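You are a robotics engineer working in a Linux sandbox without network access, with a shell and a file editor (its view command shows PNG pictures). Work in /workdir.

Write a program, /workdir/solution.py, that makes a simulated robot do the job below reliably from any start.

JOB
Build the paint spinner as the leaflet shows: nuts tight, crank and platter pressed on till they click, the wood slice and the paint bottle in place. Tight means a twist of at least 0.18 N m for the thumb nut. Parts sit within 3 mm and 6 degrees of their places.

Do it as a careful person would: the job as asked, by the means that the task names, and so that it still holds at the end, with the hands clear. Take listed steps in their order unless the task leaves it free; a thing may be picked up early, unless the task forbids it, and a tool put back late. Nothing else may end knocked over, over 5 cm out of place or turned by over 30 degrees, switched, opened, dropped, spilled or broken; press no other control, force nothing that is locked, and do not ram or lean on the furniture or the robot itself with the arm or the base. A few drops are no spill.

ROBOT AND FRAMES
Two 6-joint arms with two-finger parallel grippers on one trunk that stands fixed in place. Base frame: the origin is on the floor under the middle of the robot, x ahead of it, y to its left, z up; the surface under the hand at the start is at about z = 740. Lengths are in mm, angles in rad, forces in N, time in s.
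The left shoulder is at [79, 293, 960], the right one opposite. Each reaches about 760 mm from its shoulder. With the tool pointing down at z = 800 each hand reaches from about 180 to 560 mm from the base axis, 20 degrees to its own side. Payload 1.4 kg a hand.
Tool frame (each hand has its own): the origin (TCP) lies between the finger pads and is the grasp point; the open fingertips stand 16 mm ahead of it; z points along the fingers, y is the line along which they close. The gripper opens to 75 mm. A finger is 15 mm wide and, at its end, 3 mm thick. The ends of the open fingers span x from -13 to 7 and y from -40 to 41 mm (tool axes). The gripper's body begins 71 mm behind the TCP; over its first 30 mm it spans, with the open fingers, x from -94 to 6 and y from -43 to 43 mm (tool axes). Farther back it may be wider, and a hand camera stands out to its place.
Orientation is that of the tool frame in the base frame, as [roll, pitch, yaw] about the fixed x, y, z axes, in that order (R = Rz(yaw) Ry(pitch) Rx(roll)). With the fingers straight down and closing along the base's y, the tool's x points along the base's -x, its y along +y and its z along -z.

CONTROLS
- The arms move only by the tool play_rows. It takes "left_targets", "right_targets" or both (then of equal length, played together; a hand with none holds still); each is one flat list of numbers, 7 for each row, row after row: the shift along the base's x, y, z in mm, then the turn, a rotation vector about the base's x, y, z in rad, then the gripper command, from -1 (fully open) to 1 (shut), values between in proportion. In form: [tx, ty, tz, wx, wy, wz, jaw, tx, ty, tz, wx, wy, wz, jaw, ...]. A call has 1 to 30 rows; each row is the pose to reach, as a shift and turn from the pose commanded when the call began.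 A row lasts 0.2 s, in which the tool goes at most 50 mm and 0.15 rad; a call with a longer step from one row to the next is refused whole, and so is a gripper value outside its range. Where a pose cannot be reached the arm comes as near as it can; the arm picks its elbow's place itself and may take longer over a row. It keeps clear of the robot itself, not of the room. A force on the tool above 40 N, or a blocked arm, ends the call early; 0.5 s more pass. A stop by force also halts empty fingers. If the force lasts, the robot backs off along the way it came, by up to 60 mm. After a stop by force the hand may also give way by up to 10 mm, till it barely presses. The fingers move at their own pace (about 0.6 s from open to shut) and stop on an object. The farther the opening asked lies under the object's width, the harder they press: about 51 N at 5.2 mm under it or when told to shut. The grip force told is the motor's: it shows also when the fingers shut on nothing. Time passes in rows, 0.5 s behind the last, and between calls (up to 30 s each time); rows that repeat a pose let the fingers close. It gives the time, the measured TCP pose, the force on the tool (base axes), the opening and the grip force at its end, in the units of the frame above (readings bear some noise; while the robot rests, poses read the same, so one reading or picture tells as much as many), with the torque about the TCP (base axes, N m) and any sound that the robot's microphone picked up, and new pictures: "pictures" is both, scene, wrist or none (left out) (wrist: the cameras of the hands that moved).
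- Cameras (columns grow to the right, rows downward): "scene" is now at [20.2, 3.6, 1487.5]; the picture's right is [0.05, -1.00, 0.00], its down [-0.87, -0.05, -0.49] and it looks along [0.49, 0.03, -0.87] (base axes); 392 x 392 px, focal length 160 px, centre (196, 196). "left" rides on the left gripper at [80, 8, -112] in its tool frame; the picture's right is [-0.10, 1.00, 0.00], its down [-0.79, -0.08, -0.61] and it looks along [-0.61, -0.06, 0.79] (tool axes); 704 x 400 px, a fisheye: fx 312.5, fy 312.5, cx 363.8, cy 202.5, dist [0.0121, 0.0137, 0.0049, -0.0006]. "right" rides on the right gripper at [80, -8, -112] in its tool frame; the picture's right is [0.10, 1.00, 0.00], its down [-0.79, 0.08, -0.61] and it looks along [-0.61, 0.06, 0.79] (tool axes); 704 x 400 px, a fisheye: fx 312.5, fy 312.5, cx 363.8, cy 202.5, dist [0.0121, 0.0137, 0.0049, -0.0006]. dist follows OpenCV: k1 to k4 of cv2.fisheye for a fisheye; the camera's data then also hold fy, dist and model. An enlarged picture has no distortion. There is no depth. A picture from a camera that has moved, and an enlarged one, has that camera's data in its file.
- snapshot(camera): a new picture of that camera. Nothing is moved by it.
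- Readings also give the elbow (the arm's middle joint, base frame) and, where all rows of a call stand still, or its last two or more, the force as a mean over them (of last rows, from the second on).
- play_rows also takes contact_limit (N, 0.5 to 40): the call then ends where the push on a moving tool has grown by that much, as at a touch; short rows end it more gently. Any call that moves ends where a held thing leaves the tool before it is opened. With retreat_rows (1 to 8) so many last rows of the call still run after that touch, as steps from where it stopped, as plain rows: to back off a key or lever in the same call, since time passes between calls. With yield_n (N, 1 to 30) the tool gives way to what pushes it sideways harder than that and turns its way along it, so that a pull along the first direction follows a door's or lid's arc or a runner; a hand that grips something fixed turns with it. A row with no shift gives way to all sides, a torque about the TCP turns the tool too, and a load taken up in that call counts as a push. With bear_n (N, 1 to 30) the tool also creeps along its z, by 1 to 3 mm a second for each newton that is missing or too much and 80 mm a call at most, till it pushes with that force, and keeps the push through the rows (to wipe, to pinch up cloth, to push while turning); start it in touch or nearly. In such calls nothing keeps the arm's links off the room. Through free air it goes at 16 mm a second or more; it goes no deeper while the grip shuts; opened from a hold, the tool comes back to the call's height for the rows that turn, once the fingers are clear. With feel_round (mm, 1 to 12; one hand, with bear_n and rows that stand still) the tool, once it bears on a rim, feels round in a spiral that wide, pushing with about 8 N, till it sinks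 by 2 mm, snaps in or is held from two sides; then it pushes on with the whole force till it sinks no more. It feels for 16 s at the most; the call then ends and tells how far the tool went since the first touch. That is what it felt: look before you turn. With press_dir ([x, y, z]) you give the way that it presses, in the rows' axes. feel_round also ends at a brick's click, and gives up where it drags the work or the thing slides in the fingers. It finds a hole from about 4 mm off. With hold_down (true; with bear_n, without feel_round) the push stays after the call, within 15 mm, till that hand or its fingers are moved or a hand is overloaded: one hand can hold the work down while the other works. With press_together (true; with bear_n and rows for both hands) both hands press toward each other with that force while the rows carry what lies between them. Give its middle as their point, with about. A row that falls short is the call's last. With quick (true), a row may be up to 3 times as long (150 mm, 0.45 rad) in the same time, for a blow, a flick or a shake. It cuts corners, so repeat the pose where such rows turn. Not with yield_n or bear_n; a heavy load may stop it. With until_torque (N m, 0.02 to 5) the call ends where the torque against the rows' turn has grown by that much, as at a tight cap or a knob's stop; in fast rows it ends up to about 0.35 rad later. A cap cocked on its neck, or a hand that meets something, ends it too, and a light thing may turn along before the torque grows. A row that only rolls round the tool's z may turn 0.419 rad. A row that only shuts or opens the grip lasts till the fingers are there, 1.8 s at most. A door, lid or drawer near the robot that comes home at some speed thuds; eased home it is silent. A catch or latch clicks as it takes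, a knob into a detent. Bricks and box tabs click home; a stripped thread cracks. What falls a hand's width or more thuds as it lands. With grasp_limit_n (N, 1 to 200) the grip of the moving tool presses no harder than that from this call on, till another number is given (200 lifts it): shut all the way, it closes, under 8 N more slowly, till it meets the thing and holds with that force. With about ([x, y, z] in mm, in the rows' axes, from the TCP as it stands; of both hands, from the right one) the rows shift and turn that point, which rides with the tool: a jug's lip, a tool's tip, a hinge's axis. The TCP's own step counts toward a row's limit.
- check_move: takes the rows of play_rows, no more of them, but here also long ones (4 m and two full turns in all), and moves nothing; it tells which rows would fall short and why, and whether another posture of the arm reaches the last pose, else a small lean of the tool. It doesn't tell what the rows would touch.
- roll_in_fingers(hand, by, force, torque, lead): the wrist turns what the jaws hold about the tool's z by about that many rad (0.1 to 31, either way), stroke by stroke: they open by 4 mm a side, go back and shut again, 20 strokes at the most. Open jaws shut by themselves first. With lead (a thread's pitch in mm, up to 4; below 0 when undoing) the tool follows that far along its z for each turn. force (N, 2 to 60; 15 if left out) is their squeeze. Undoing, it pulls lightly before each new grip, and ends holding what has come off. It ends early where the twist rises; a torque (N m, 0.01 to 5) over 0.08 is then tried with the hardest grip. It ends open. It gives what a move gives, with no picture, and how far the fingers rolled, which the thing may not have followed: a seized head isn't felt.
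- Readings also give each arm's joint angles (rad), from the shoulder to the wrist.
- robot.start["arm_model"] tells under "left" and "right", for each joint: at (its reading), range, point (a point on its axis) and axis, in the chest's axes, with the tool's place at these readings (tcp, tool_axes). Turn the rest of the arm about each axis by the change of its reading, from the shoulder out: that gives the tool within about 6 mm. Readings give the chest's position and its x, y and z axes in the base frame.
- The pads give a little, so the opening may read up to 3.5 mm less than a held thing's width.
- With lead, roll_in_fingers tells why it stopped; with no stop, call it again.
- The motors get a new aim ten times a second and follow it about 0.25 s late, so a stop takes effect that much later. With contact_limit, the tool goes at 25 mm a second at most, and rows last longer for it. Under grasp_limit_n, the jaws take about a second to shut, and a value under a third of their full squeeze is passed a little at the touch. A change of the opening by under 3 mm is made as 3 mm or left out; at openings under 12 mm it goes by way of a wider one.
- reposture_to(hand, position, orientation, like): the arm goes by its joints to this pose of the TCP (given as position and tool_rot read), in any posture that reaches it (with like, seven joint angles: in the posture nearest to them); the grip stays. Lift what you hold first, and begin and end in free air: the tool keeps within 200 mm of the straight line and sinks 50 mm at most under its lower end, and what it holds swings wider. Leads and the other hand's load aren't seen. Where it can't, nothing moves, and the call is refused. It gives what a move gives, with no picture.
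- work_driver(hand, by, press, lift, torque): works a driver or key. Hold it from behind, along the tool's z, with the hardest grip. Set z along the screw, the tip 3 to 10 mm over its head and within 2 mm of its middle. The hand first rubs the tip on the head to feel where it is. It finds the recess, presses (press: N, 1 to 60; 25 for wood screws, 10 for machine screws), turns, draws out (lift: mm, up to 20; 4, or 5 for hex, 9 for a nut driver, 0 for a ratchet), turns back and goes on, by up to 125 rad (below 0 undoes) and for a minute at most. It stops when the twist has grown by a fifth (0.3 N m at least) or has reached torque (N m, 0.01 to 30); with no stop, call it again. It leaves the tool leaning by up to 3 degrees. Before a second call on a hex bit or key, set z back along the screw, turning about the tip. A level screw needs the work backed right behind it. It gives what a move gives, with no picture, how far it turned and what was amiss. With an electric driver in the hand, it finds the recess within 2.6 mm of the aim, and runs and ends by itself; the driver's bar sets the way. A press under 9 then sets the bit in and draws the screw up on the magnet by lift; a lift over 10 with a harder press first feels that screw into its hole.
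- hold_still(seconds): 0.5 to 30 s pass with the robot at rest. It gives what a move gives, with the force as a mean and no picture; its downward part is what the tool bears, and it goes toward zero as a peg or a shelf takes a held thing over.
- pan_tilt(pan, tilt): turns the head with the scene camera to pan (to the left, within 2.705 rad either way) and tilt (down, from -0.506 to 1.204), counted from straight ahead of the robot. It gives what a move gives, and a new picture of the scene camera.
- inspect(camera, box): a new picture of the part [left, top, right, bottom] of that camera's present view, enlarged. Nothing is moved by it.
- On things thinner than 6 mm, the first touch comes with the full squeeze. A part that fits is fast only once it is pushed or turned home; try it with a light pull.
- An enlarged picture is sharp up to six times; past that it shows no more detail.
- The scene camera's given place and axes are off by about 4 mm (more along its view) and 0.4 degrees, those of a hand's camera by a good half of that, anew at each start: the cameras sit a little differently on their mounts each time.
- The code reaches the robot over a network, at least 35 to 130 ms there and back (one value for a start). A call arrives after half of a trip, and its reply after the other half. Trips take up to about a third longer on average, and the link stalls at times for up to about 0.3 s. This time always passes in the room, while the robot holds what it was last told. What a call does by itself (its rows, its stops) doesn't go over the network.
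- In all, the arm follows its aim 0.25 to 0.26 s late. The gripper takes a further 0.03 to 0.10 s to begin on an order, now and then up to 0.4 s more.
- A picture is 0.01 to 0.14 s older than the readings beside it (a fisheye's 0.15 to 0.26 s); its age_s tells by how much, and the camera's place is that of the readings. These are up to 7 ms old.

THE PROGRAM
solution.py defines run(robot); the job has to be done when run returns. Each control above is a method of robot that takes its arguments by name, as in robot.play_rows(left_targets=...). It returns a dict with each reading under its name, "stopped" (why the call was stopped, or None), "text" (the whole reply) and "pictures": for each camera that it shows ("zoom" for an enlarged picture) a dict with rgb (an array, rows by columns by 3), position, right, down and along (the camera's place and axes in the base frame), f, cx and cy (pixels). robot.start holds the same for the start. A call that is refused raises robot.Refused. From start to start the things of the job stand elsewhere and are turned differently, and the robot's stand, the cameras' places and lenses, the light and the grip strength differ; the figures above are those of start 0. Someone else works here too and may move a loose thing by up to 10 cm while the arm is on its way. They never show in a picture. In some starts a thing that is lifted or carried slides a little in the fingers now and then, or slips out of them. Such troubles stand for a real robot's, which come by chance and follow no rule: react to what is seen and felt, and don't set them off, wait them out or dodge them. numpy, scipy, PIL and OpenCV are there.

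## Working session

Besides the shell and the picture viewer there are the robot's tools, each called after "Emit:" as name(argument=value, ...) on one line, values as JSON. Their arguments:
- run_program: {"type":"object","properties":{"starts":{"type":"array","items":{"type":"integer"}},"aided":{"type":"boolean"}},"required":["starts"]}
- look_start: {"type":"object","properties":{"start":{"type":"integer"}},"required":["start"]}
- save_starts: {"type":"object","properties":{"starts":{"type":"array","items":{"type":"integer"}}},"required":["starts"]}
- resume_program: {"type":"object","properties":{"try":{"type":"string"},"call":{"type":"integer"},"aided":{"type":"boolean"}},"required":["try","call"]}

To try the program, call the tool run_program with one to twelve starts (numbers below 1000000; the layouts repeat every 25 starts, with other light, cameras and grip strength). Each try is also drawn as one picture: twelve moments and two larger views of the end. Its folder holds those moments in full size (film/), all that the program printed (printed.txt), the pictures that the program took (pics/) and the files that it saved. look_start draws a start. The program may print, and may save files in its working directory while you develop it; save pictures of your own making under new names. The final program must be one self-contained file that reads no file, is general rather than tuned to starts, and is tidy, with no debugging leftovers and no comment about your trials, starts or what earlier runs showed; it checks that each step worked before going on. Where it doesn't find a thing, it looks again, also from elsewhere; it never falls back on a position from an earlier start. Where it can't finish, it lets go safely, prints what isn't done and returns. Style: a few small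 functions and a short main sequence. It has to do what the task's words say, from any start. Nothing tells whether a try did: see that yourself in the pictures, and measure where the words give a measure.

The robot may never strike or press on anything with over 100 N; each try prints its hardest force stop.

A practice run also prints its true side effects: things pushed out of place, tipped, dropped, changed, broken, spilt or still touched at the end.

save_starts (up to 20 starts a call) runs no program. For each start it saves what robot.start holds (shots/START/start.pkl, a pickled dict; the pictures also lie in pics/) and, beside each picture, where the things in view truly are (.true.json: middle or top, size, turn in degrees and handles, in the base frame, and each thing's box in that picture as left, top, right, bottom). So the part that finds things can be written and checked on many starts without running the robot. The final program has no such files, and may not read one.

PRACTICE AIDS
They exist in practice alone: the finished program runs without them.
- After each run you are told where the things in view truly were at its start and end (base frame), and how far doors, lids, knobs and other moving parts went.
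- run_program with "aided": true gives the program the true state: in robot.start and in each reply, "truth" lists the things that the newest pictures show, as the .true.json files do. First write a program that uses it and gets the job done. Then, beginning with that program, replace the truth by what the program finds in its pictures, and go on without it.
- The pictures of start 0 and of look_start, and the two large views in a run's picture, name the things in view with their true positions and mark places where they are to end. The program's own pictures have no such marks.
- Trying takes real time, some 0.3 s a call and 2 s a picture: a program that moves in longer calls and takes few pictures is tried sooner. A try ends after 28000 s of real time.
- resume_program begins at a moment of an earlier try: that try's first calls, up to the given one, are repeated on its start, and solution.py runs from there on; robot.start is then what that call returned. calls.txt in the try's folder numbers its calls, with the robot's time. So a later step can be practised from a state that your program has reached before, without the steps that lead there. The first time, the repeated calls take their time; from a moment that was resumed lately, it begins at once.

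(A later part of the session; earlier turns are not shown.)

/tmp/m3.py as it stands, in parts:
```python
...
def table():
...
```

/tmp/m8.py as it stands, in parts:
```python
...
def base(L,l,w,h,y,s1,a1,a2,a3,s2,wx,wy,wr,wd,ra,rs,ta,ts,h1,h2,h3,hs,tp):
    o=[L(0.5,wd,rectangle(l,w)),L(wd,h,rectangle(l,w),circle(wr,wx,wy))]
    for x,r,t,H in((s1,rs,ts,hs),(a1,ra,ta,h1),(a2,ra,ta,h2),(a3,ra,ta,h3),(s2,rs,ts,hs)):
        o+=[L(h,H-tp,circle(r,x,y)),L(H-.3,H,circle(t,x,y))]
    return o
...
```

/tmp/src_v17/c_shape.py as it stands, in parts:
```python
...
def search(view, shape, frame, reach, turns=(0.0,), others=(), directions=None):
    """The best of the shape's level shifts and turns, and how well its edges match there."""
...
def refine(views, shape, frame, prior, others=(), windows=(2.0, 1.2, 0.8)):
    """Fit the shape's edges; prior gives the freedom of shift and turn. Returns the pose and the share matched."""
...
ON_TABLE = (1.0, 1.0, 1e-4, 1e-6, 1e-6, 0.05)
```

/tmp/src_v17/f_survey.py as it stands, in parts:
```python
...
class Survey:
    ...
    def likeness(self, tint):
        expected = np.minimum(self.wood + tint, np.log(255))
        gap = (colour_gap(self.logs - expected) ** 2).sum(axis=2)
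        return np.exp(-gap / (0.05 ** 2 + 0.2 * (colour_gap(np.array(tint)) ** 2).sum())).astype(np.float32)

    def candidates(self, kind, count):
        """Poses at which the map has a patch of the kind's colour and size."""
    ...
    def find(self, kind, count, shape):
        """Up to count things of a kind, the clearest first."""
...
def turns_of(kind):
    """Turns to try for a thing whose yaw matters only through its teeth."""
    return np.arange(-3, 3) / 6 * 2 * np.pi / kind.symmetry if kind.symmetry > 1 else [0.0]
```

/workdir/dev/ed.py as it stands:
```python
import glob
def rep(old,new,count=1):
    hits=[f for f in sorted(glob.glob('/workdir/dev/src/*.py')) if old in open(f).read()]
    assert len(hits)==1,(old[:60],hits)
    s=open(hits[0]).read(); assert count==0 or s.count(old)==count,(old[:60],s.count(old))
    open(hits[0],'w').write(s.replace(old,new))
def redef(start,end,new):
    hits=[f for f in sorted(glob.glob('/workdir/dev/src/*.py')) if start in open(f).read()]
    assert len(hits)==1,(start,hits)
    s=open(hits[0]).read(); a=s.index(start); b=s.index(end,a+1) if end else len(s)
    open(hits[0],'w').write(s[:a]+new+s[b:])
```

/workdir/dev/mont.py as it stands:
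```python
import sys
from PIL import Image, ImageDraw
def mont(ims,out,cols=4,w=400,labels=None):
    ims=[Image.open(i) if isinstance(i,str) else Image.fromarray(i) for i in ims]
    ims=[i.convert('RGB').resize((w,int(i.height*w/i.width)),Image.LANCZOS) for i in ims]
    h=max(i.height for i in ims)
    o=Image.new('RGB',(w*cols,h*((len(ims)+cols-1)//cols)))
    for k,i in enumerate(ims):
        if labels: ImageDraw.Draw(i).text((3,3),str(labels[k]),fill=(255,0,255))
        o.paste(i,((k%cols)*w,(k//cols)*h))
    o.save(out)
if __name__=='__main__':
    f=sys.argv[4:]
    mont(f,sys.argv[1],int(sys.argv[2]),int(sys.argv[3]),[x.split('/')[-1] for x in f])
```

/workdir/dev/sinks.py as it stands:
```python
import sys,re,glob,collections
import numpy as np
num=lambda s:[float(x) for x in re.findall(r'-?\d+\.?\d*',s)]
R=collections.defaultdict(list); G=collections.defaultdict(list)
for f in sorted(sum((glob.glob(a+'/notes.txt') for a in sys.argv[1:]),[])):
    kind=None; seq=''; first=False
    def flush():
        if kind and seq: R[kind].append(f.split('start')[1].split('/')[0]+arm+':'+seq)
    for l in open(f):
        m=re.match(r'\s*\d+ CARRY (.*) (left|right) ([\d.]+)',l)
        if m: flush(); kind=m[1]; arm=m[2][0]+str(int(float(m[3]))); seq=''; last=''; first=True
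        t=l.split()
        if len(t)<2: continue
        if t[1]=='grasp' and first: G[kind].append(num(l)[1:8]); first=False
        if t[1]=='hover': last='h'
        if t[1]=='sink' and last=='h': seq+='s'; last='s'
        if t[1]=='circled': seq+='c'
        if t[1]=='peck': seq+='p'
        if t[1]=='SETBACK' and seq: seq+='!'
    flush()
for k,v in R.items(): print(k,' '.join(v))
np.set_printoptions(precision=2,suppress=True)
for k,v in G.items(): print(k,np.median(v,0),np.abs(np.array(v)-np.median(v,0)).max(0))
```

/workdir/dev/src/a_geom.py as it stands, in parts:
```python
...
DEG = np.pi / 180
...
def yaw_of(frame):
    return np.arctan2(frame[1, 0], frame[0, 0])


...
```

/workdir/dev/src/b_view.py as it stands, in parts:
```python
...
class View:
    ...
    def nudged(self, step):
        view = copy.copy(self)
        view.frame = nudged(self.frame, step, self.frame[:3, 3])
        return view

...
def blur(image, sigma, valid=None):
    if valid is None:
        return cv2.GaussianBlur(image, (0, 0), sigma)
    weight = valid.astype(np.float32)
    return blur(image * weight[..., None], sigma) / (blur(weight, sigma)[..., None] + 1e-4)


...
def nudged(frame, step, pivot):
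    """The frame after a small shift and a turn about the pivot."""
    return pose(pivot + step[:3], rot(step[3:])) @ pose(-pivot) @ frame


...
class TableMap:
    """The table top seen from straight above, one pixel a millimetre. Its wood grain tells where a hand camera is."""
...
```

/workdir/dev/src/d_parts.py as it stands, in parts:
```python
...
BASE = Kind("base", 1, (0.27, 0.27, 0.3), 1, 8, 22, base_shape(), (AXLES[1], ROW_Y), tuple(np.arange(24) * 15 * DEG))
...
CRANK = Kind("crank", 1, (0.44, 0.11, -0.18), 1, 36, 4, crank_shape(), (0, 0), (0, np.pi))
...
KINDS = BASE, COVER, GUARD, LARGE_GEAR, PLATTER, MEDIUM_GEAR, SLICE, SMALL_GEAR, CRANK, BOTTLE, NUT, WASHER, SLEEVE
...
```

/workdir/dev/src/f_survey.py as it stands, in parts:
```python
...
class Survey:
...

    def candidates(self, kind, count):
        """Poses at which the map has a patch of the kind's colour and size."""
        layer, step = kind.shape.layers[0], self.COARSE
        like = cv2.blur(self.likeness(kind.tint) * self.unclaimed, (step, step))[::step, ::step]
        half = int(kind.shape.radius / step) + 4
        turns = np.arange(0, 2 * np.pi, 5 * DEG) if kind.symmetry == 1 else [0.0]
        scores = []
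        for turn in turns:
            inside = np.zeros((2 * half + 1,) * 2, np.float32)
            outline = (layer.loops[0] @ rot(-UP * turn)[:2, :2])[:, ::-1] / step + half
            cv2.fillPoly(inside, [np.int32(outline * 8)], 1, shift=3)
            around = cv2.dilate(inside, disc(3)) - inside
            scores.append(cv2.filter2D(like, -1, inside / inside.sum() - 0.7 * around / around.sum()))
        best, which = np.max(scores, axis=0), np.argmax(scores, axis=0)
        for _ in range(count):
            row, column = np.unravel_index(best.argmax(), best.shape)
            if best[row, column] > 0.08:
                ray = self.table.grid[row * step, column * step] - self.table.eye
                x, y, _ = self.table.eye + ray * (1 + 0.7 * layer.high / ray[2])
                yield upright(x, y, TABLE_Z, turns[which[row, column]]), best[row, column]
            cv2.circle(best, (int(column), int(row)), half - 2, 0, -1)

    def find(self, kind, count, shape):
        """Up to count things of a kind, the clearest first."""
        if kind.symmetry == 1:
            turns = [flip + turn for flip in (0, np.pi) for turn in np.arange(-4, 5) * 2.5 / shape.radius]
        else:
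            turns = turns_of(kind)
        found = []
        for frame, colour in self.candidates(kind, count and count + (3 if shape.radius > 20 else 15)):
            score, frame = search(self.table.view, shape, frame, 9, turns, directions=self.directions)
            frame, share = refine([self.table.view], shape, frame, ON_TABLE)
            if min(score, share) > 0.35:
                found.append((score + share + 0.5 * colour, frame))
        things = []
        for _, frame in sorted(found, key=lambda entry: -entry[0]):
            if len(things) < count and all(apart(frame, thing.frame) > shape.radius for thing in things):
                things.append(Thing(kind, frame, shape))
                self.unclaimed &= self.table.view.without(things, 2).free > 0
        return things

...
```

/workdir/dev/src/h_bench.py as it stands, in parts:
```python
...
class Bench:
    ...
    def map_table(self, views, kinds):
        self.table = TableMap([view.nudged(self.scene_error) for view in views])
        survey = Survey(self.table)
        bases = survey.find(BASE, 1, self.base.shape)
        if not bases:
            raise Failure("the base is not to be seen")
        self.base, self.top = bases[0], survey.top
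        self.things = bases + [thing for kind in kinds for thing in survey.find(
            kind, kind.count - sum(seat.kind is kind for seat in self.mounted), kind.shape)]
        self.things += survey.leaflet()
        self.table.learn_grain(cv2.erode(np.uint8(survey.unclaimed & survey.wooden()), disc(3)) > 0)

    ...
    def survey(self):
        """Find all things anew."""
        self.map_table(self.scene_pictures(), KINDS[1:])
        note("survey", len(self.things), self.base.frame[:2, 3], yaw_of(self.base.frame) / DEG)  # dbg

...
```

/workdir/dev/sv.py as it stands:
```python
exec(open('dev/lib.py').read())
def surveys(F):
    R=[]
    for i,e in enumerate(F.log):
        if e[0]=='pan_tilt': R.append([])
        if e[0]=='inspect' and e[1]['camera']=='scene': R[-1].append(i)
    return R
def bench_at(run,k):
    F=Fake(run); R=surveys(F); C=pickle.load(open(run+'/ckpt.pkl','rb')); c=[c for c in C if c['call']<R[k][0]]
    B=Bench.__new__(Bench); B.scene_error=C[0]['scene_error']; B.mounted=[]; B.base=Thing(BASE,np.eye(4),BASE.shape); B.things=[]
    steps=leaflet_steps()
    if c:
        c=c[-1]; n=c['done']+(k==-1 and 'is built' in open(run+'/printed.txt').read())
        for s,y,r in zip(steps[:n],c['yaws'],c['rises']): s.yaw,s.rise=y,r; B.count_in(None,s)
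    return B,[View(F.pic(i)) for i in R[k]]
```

```bash
cd /workdir; python3 dev/sinks.py 'runs/018*'; cat dev/lib.py; cat dev/replay.py; cat dev/t_plan.py; cat dev/fitshape.py
```

```text
washer 100l0:s 100l30:s 100l30:s 103l0:s 103l10:s 103l0:scs 106l0:s 106l0:s 106l0:s 107l0:s 107l0:s 107l10:s 109l0:s 109r0:s 109l20:s 110l0:s 110l20:s 110r0:s 112l0:s 112l12:s 112l30:s 115l0:s 115l0:s 115l30:s
large gear 100l0:s 103l0:s 106l0:s 107l0:s 109l0:s 110l0:s 112l0:s 115l0:s
medium gear 100l0:s 103l12:s 106l0:s 107l20:s 109l0:scs 110l0:s 112l20:s 115l0:s
small gear 100l0:s 103l20:s 106l12:s 107l10:s 109l20:s 110l10:s 112l30:s 115l30:s
sleeve 100r0:s 100l0:sc 103l0:s 103r0:s 106l0:scs 106l0:scs 107l0:scs 107r0:s 109l0:scs 109r0:s 110l0:s 110l30:s 112l30:s 112l39:s 115l0:s 115l0:s
cover 100l0:s 103r0:scscscsc 106l0:s 107l0:scc 109r0:s 110l0:scscscscsc! 110l10:scs 112r0:scs 115l0:s
thumb nut 100r0:s 100l30:s 103r30:s 103r30:s 106l0:sc 106r0:sc 107r30:s 107r0:s 109r12:s 109r0:s!!!!!!! 110l0:s 110r12:s 112r20:sc! 112r0:s 115l0:s 115r12:sc
crank 100r10:scscscscsc! 100r10:sc 103l0:scs 106l0:scsc 110r30:sc 112l10:scscscscsc! 112l10:scscscscsc! 112l20:scscscscsc! 112l10:scscscscsc! 112r20:sc 115l0:scscscscsc
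splash guard 100r20:s 103r30:scscs 106r10:s 110r10:s 112r10:sc 115r20:scsc
platter 100r30:s 103r0:s 106r0:scscs 110r10:scscscscs 112r10:scs 115l10:scscs
wood slice 100r30:scscscscsc!!!!!!! 103r0:s 106r30:s 110r10:s 112r0:s 115r30:sc
paint bottle 103r30:s 106r30:s 110r30:s 112r30:s 115r30:scsc
washer [-0.25  0.    0.45  0.    0.05  0.    0.82] [0.65 0.1  0.85 0.7  0.75 0.2  0.1 ]
large gear [-0.1   0.    0.1   0.1   0.1  -0.1   0.77] [0.2  0.1  0.1  0.2  0.2  3.5  0.03]
medium gear [0.   0.   0.1  0.1  0.1  0.1  0.76] [0.7  0.2  4.   0.9  2.8  3.3  0.03]
small gear [-0.1   0.    0.15  0.    0.    0.    0.77] [0.1  0.1  0.25 0.2  0.2  0.1  0.04]
sleeve [-0.1   0.    0.1   0.    0.    0.    0.89] [0.7  0.2  1.   0.4  0.4  0.2  0.21]
cover [-0.1   0.1   0.2   0.    0.    0.    0.76] [1.   0.1  1.8  0.8  1.3  0.1  0.31]
thumb nut [-0.1   0.    0.2  -0.1   0.    0.1   0.86] [0.7  0.2  0.9  0.4  1.6  0.7  0.08]
crank [-0.6   0.    0.7   0.   -0.5   0.    0.58] [1.7  0.2  0.8  0.9  0.6  4.7  0.07]
splash guard [ 0.   0.   0.   0.   0.  -0.1  0.6] [1.7  0.3  3.9  1.   1.9  0.5  0.06]
platter [-0.3   0.    0.4   0.   -0.4  -0.2   0.64] [0.5  0.2  0.6  0.3  0.2  0.7  0.11]
wood slice [ 0.25 -0.1  -0.45 -0.1   0.05  0.1   0.69] [0.35 0.1  0.25 0.8  2.65 0.7  0.02]
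paint bottle [ 0.1   0.   -0.3   0.2  -0.1   0.5   0.61] [1.3  0.1  0.4  0.3  1.3  0.7  0.05]
import sys,pickle,glob,time
sys.path.insert(0,'/workdir/dev')
for _f in sorted(glob.glob('/workdir/dev/src/*.py')): exec(compile(open(_f).read(),_f,'exec'))
from mont import mont
from replay import Fake
np.set_printoptions(precision=2,suppress=True,linewidth=170)
def grid_pic(view,T,ua,va,ur,vr,s=4,w=0,step=10):
    """rectify on the plane of frame T spanned by axes ua (right), va (down)"""
    U,V=np.meshgrid(np.arange(ur[0],ur[1],np.sign(ur[1]-ur[0])/s),np.arange(vr[0],vr[1],np.sign(vr[1]-vr[0])/s))
    P=np.full(U.shape+(3,),float(w)); P[...,ua]=U; P[...,va]=V
    im=view.sample(view.rgb,view.project(apply(T,P))).copy()
    for k in range(int(min(ur))//step*step,int(max(ur))+1,step):
        c=int(abs(k-ur[0])*s); im[:,c:c+1]=im[:,c:c+1]*.6+(np.array([100,0,0]) if k==0 else np.array([0,100,100])); cv2.putText(im,str(k),(c+1,10),0,.3,(255,255,0))
    for k in range(int(min(vr))//step*step,int(max(vr))+1,step):
        c=int(abs(k-vr[0])*s); im[c:c+1]=im[c:c+1]*.6+(np.array([100,0,0]) if k==0 else np.array([0,100,100])); cv2.putText(im,str(k),(1,c+10),0,.3,(255,255,0))
    return im
def draw(view,shape,frame,im=None,col=(255,0,255),others=(),k=1,spacing=1.0):
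    if im is None: im=cv2.resize(view.rgb,None,fx=k,fy=k,interpolation=cv2.INTER_CUBIC)
    p,t=shape.edges(frame,view,others,spacing)
    if len(p):
        for u in (view.project(apply(frame,p))+.5)*k-.5: cv2.circle(im,tuple(np.int32(u*8)),8,col,-1,cv2.LINE_AA,3)
    return im
def save(im,f='/tmp/o.png'): cv2.imwrite(f,np.clip(im,0,255).astype(np.uint8)[...,::-1])
def tiles_of(F):
    out=[]
    for i,e in enumerate(F.log):
        if e[0]=='inspect' and e[1]['camera']=='scene': out.append(View(F.pic(i)))
        elif out: break
    return out
def note(*a): pass
class LOGGED: log=[0]
def shot(*a): pass
def checkpoint(*a): pass
import pickle, glob, numpy as np, cv2
class Refused(Exception): pass
class Fake:
    Refused=Refused
    def __init__(s,run):
        s.run=run; s.log,s.notes=pickle.load(open(run+'/log.pkl','rb')); s.i=0; s.files={}
        F={c:sorted(glob.glob(f'{run}/pics/*_{c}.png'),key=lambda f:int(f.split('/')[-1].split('_')[0])) for c in('scene','left','right','zoom')}
        for i,e in enumerate(s.log):
            for c in e[2].get('pictures',{}): s.files[i,c]=F[c].pop(0) if F[c] else None
        s.start=s.reply(0)
    def file(s,i): return [f for (j,c),f in s.files.items() if j==i][0]
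    def pic(s,i): return list(s.reply(i)['pictures'].values())[0]
    def reply(s,i):
        r=dict(s.log[i][2]); r['pictures']={c:dict(p,rgb=cv2.imread(s.files[i,c])[...,::-1].copy()) for c,p in r.get('pictures',{}).items()}
        return r
    def __getattr__(s,name):
        def call(**k):
            s.i+=1
            if s.i>=len(s.log): raise SystemExit('end of log')
            if s.log[s.i][0]!=name: raise SystemExit(f'diverged at {s.i}: {name} vs {s.log[s.i][0]}')
            if 'refused' in s.log[s.i][2]: raise Refused(s.log[s.i][2]['refused'])
            return s.reply(s.i)
        return call
exec(open('dev/lib.py').read())
import json,os
SLIP=float(os.environ.get('SLIP',0))
NAMES={'spinner base':'base','thick washer':'washer','spacer sleeve':'sleeve','gear cover':'cover','bare wood slice':'wood slice','paint dropper bottle':'paint bottle'}
class FB:
    def others(s,t): return [x for x in s.things if x is not t]
def load(n):
    T=[]
    for f in glob.glob(f'shots/{n}/pics/*.true.json'):
        for t in json.load(open(f))['things']:
            if not any(t['centre']==u['centre'] for u in T): T.append(t)
    B=FB(); B.things=[]
    for t in T:
        k=[k for k in KINDS if k.name==NAMES.get(t['name'],t['name'])][0]
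        B.things.append(Thing(k,upright(*t['centre'][:2],TABLE_Z,t['yaw']*DEG)@pose((-11*(k is CRANK),0,0)),k.shape))
    B.arms=[]
    for sd in SHOULDER:
        a=Arm.__new__(Arm); a.side=sd; a.misses=Counter(); a.slip=np.array([SLIP,0,0.]); a.twist=np.r_[0,0,0,SLIP/240,0,0]; B.arms.append(a)
    B.base=[t for t in B.things if t.kind is BASE][0]
    st=pickle.load(open(f'shots/{n}/start.pkl','rb')); B.table=TableMap([View(st['pictures']['scene'])])
    S=Survey(B.table); w=S.wooden()[:,300:1200].mean(axis=1); edge=np.flatnonzero(w>0.3)[0]
    edge=min(edge,min(apply(t.frame,t.shape.hull)[:,0].min() for t in B.things)-110)
    B.top=np.zeros(B.table.SHAPE,bool); B.top[int(edge):650,200:1320]=True; B.edge=edge+100
    return B
def show(B,im,col):
    for t in B.things:
        for l in t.shape.layers: cv2.polylines(im,[np.int32(B.table.cell(apply(t.frame,l.hull[:len(l.hull)//2]))[:,::-1])],True,col,2)
def tilt(c): return round(np.arccos(-c.grip[2,2])/DEG)
if __name__=='__main__':
  ims=[]
  for n in map(int,sys.argv[1:]):
    t0=time.time(); B=load(n); out=[f'{n} edge {B.edge:.0f}:']; im=np.dstack([B.top*60]*3).astype(np.uint8); show(B,im,(255,255,255))
    steps=leaflet_steps(); site=plan_site(B)
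    if site is not B.base.frame:
        ko=[Thing(None,f,BASE.shape) for f in sweep(B.base.frame,site)]
        for t in in_the_way(B,site):
            seat=[s for s in steps if s.kind is t.kind][0]
            c=plan_relay(B,t,Holds(B.arms,t.kind,t.frame,B.things),Holds(B.arms,t.kind,site@seat.frame(),[],seat.entry+15,.25),ko)
            out.append(f'aside {t.kind.name.split()[-1]} {c.arm and c.arm.side[0]}{c.arm and tilt(c)}({c.cost:.0f})')
            if c.arm: t.frame=c.end
        c=Holds(B.arms,BASE,B.base.frame,B.things).carry_to(Holds(B.arms,BASE,site,B.others(B.base)))
        out.append(f'base {site[:2,3]-B.base.frame[:2,3]} {wrap(yaw_of(site)-yaw_of(B.base.frame))/DEG:.0f} {c.arm.side[0]}{tilt(c)}({c.cost:.0f})'); B.base.frame=site
        show(B,im,(0,255,0))
    for s in steps:
        w=''
        for k in range(3):
            c=[(plan_carry(B,t,s),t) for t in B.things if t.kind is s.kind]
            if not c: w='?'; break
            c,t=min(c,key=lambda e:e[0].cost)
            w+=f'{c.arm and c.arm.side[0]}{c.arm and tilt(c)}'+(f'({c.cost:.0f})' if c.cost>12 else '')
            if c.to_seat or not np.isfinite(c.cost): B.things.remove(t); break
            t.frame=c.end; w+='>'; cv2.polylines(im,[cv2.convexHull(np.int32(B.table.cell(apply(t.frame,t.shape.hull))[:,::-1]))],True,(255,0,0),2)
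        B.base.shape=Shape(*B.base.shape.layers,*(l.moved(s.frame()) for l in s.kind.shape.layers))
        out.append(s.kind.name.split()[-1][:3]+':'+w)
    print(*out,f'[{time.time()-t0:.0f}s]',flush=True); ims.append(im[::-1,::-1][150:,150:-150])
  mont(ims,f'/tmp/o{sys.argv[1]}.png',3,600,sys.argv[1:])
exec(open('dev/lib.py').read())
import re
def groups(runs,name,maxn=8):
    """zoom views of a thing at rest on the table"""
    G=[]
    for r in runs:
        F=Fake(r); S=pickle.load(open(r+'/shots.pkl','rb'))
        calls=[int(l.split()[0]) for l in open(r+'/notes.txt') if re.match(r'\s*\d+\s+see '+name,l)]
        for out,frame,share in S:
            if out[-1][0] in calls and len(out)==2 and abs(frame[2,3]-TABLE_Z)<2:
                i=out[-1][0]; v=View(F.pic(i)); side=F.log[i][1]['camera']
                st=[e[2] for e in F.log[:i] if 'left_position' in e[2]][-1]
                if st[side+'_gripper_force']>10: continue
                v.frame=out[-1][1]; T=v.frame@inv(pickle.load(open(r+'/ckpt.pkl','rb'))[0]['arms'][side=='right']['mount'])
                for sg in (1,-1):
                    sec=finger_sections(st[side+'_width'],sg)
                    for p in zip(sec,sec[1:]): v.hide(apply(T,np.vstack(p)),int(v.focal/130))
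                G.append([v,frame])
    return G[::max(1,len(G)//maxn)][:maxn]
def fit(G,make,p,turns=(0,),rounds=(0.6,0.3,0.15)):
    def score(p,upd=False):
        sh=make(**p); o=[]
        for g in G:
            f,s=refine([g[0]],sh,g[1],NEAR_TABLE,(),(0.6,0.5)); o.append(s)
            if upd: g[1]=f
        return np.mean(o)
    sh=make(**p)
    for g in G:
        g[1]=search(g[0],sh,g[1],1,turns)[1]; g[1]=refine([g[0]],sh,g[1],NEAR_TABLE)[0]
    best=score(p,True); print(best)
    for d in rounds:
        for k in p:
            for sg in (1,-1):
                moved=False
                while True:
                    q=dict(p); q[k]+=sg*d; s=score(q)
                    if s>best+0.001: best,p,moved=s,q,True
                    else: break
                if moved: break
        best=score(p,True); print('%.3f'%best,{k:round(v,2) for k,v in p.items()},flush=True)
    sh=make(**p)
    mont([draw(g[0],sh,g[1]) for g in G],'/tmp/o_%s.png'%make.__name__,4,350,['']*len(G))
    return p
```

View /workdir/runs/018_start103/film.png

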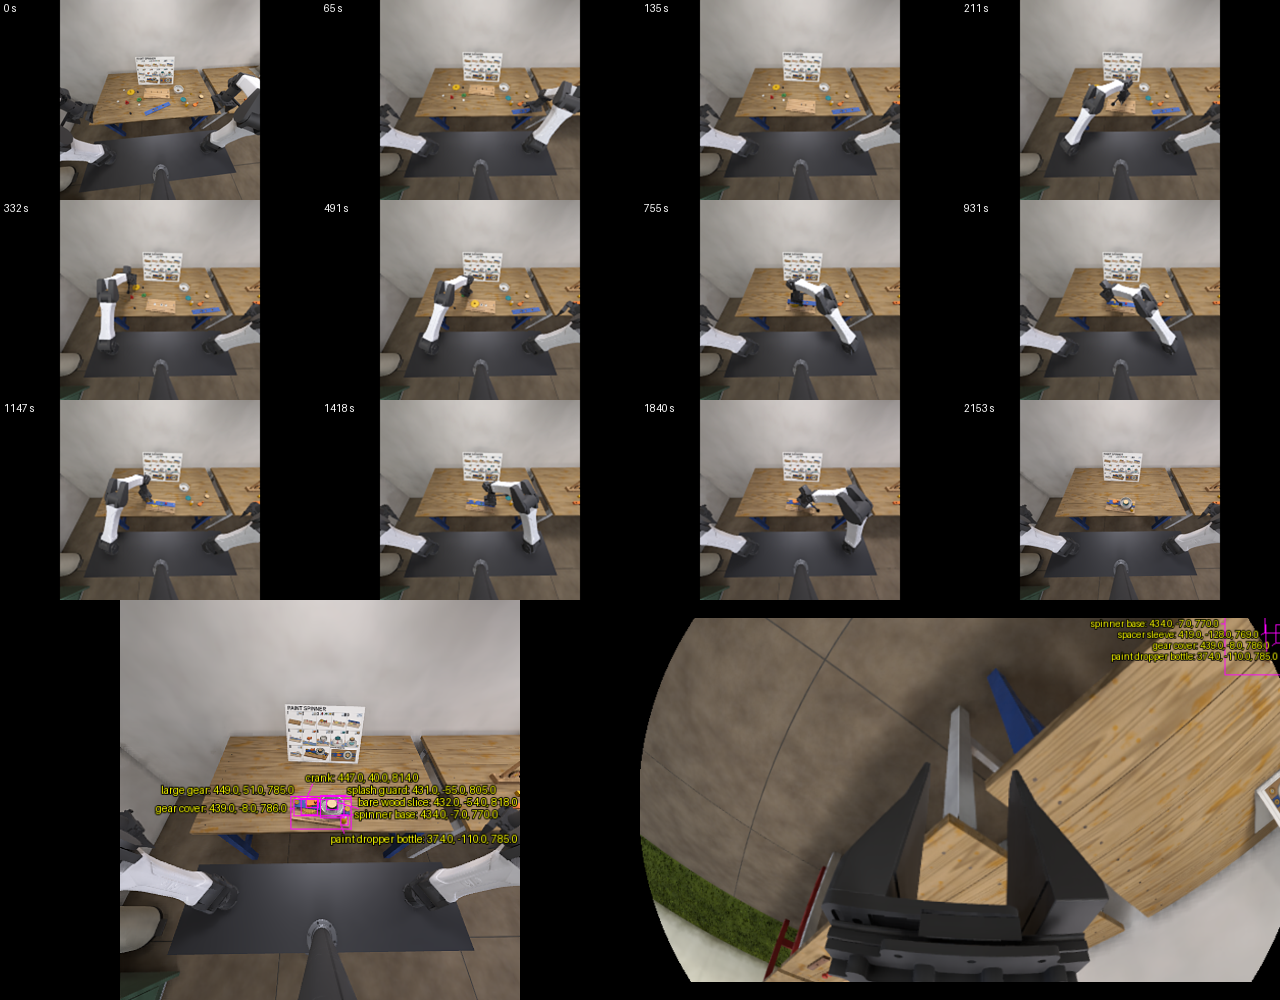

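```bash
cd /workdir; cat > /tmp/a.py <<'E'
exec(open('dev/sv.py').read())
ims=[]
for run,k in (('runs/018_start109',0),('runs/018_start109',-1),('runs/018_start107',-1),('runs/018_start100',-1)):
    B,V=bench_at(run,k)
    T=TableMap([v.nudged(B.scene_error) for v in V])
    ims.append(np.uint8(np.clip(T.rgb[100:700,200:1320][::-1,::-1],0,255)))
mont(ims,'/tmp/o.png',2,760,['109 0','109 -1','107','100'])
E
python3 /tmp/a.py; grep -h "survey" runs/018*/notes.txt | awk '{print $3}' | tr '\n' ' '; cat runs/018_start109/printed.txt
```

```text
18 18 7 18 14 18 18 17 6 6 6 6 6 6 6 18 10 17 17 8 7 7 7 7 2 18 Setback: no crank is to be seen
Setback: no crank is to be seen
Setback: no crank is to be seen
Setback: no crank is to be seen
Setback: no crank is to be seen
Setback: no crank is to be seen
Setback: no crank is to be seen
Not finished: no crank is to be seen. Not fitted: crank, splash guard, platter, wood slice, paint bottle.
real time 3667, cpu 476
```

View /tmp/o.png

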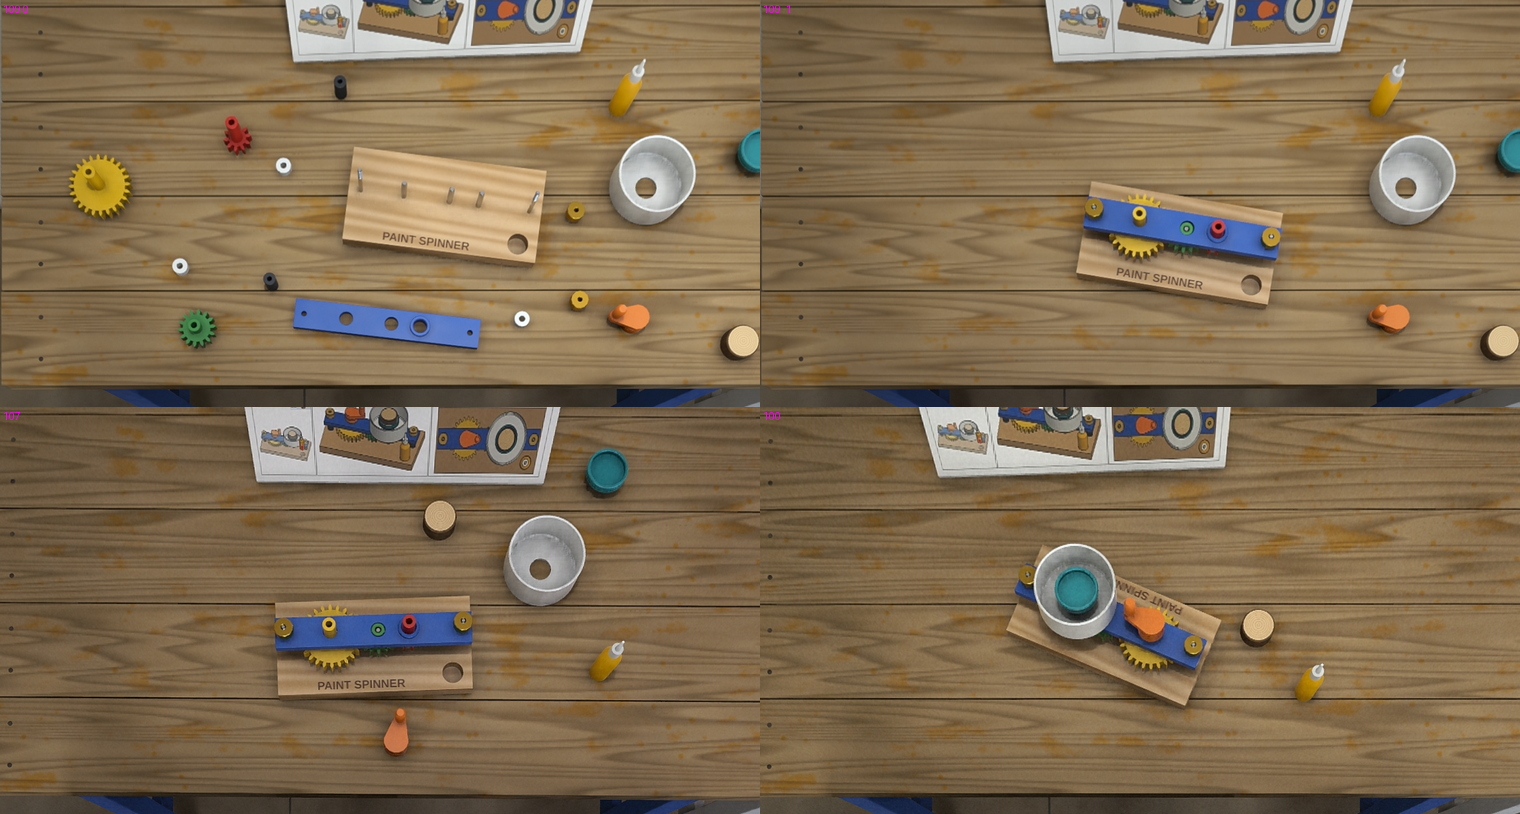

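```bash
cd /workdir; cp -r dev/src /tmp/src_v18; cat > /tmp/e.py <<'E'
exec(open('/workdir/dev/ed.py').read())
rep('''    def candidates(self, kind, count):
        """Poses at which the map has a patch of the kind's colour and size."""
        layer, step = kind.shape.layers[0], self.COARSE
        like = cv2.blur(self.likeness(kind.tint) * self.unclaimed, (step, step))[::step, ::step]
''','''    def candidates(self, kind, count, carried):
        """Poses at which the map has a patch of the kind's size, in its colour or those of the kinds that it carries."""
        layer, step = kind.shape.layers[0], self.COARSE
        like = np.max([self.likeness(shown.tint) for shown in {kind, *carried}], axis=0)
        like = cv2.blur(like * self.unclaimed, (step, step))[::step, ::step]
''')
redef('''    def find(self, kind, count, shape):''','''        things = []
        for _, frame in sorted''','''    def find(self, kind, count, shape, carried=()):
        """Up to count things of a kind, the clearest first."""
        step, turns = 2.5 / shape.radius, turns_of(kind)
        if kind.symmetry == 1:
            turns = [flip + turn * step for flip in (0, np.pi) for turn in range(-13, 14) if kind is CRANK or abs(turn) < 7]
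        found = []
        for frame, colour in self.candidates(kind, count and count + (3 if shape.radius > 20 else 15), carried):
            score, frame = search(self.table.view, shape, frame, 20 if carried else 9, turns, directions=self.directions)
            frame, share = refine([self.table.view], shape, frame, ON_TABLE)
            if kind in (BASE, CRANK): print("   ", kind.name, frame[:2, 3], round(yaw_of(frame) / DEG), "%.2f %.2f %.2f" % (score, share, colour))  # tmp
            if min(score, share) > 0.35:
                found.append((score + share + 0.5 * colour, frame))
''')
rep("bases = survey.find(BASE, 1, self.base.shape)","bases = survey.find(BASE, 1, self.base.shape, [seat.kind for seat in self.mounted])")
E
python3 /tmp/e.py; cat > /tmp/a.py <<'E'
exec(open('dev/sv.py').read())
for run in sorted(glob.glob('runs/018*')):
  for k in (-1,):
    B,V=bench_at(run,k); t=time.time()
    try: B.map_table(V,KINDS[1:])
    except Failure as e: print(e)
    print(run,k,len(B.mounted),len(B.things),[t.kind.name for t in B.things if t.kind], round(time.time()-t),flush=True)
E
python3 /tmp/a.py
```

```text
    base [785.25  17.93] -96 0.10 0.41 0.44
    base [467.55  38.3 ] 67 0.60 0.70 0.42
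    base [799.16 199.05] -96 0.12 0.39 0.39
    base [551.16 189.17] 69 0.11 0.44 0.24
runs/018_start100 -1 14 4 ['base', 'wood slice', 'paint bottle'] 50
    base [431.94  -9.46] -99 0.69 0.73 0.38
    base [836.96  54.06] -89 0.24 0.50 0.37
    base [820.99 -93.35] -93 0.23 0.49 0.31
    base [771.42 201.57] -71 0.07 0.38 0.19
runs/018_start103 -1 16 2 ['base'] 37
    base [ 814.21 -174.38] -94 0.09 0.34 0.54
    base [793.11  49.03] -95 0.08 0.34 0.44
    base [427.62  84.51] -103 0.67 0.74 0.42
    base [690.27 156.43] -21 0.02 0.32 0.22
runs/018_start106 -1 16 2 ['base'] 45
    base [437.93   8.09] -88 0.70 0.77 0.48
    base [ 765.51 -116.87] -90 0.09 0.41 0.39
    base [793.44  61.12] -95 0.12 0.36 0.38
    base [ 649.75 -242.34] 11 0.02 0.38 0.32
    crank [301.18 -23.76] -10 0.71 0.69 0.35
    crank [341.66 -20.29] 135 0.21 0.48 0.13
    crank [ 585.04 -311.42] -107 0.23 0.52 0.11
    crank [244.97 503.19] -90 0.29 0.57 0.11
runs/018_start107 -1 11 7 ['base', 'splash guard', 'platter', 'wood slice', 'crank', 'paint bottle'] 33
    base [431.59 -57.96] -100 0.67 0.76 0.49
    base [763.82 -14.91] -89 0.20 0.43 0.38
    base [ 785.85 -167.84] 92 0.14 0.40 0.38
    base [ 596.35 -426.09] -6 0.01 0.32 0.24
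    crank [ 324.84 -370.67] 85 0.68 0.74 0.64
    crank [ 589.   -329.32] -104 0.19 0.51 0.12
    crank [ 584.32 -236.93] -80 0.12 0.43 0.10
    crank [ 665.35 -112.14] 108 0.18 0.47 0.10
runs/018_start109 -1 11 7 ['base', 'splash guard', 'platter', 'wood slice', 'crank', 'paint bottle'] 31
    base [763.57  99.61] -94 0.11 0.36 0.44
    base [ 768.44 -121.27] -95 0.06 0.40 0.42
    base [443.77  30.37] -92 0.72 0.72 0.42
    base [764.52 269.94] -87 0.08 0.33 0.20
runs/018_start110 -1 16 2 ['base'] 39
    base [828.15 141.01] -91 0.16 0.43 0.53
    base [468.75 -36.59] -85 0.63 0.72 0.39
    base [816.57 -15.5 ] -91 0.14 0.44 0.39
    base [819.12 315.22] -84 0.11 0.31 0.24
runs/018_start112 -1 16 2 ['base'] 36
    base [427.6  182.98] -89 0.66 0.67 0.43
    base [765.69 149.83] 98 0.12 0.37 0.39
    base [808.52 -46.31] -82 0.13 0.46 0.34
    base [881.77 232.28] -164 0.16 0.38 0.22
runs/018_start115 -1 16 2 ['base'] 34
```

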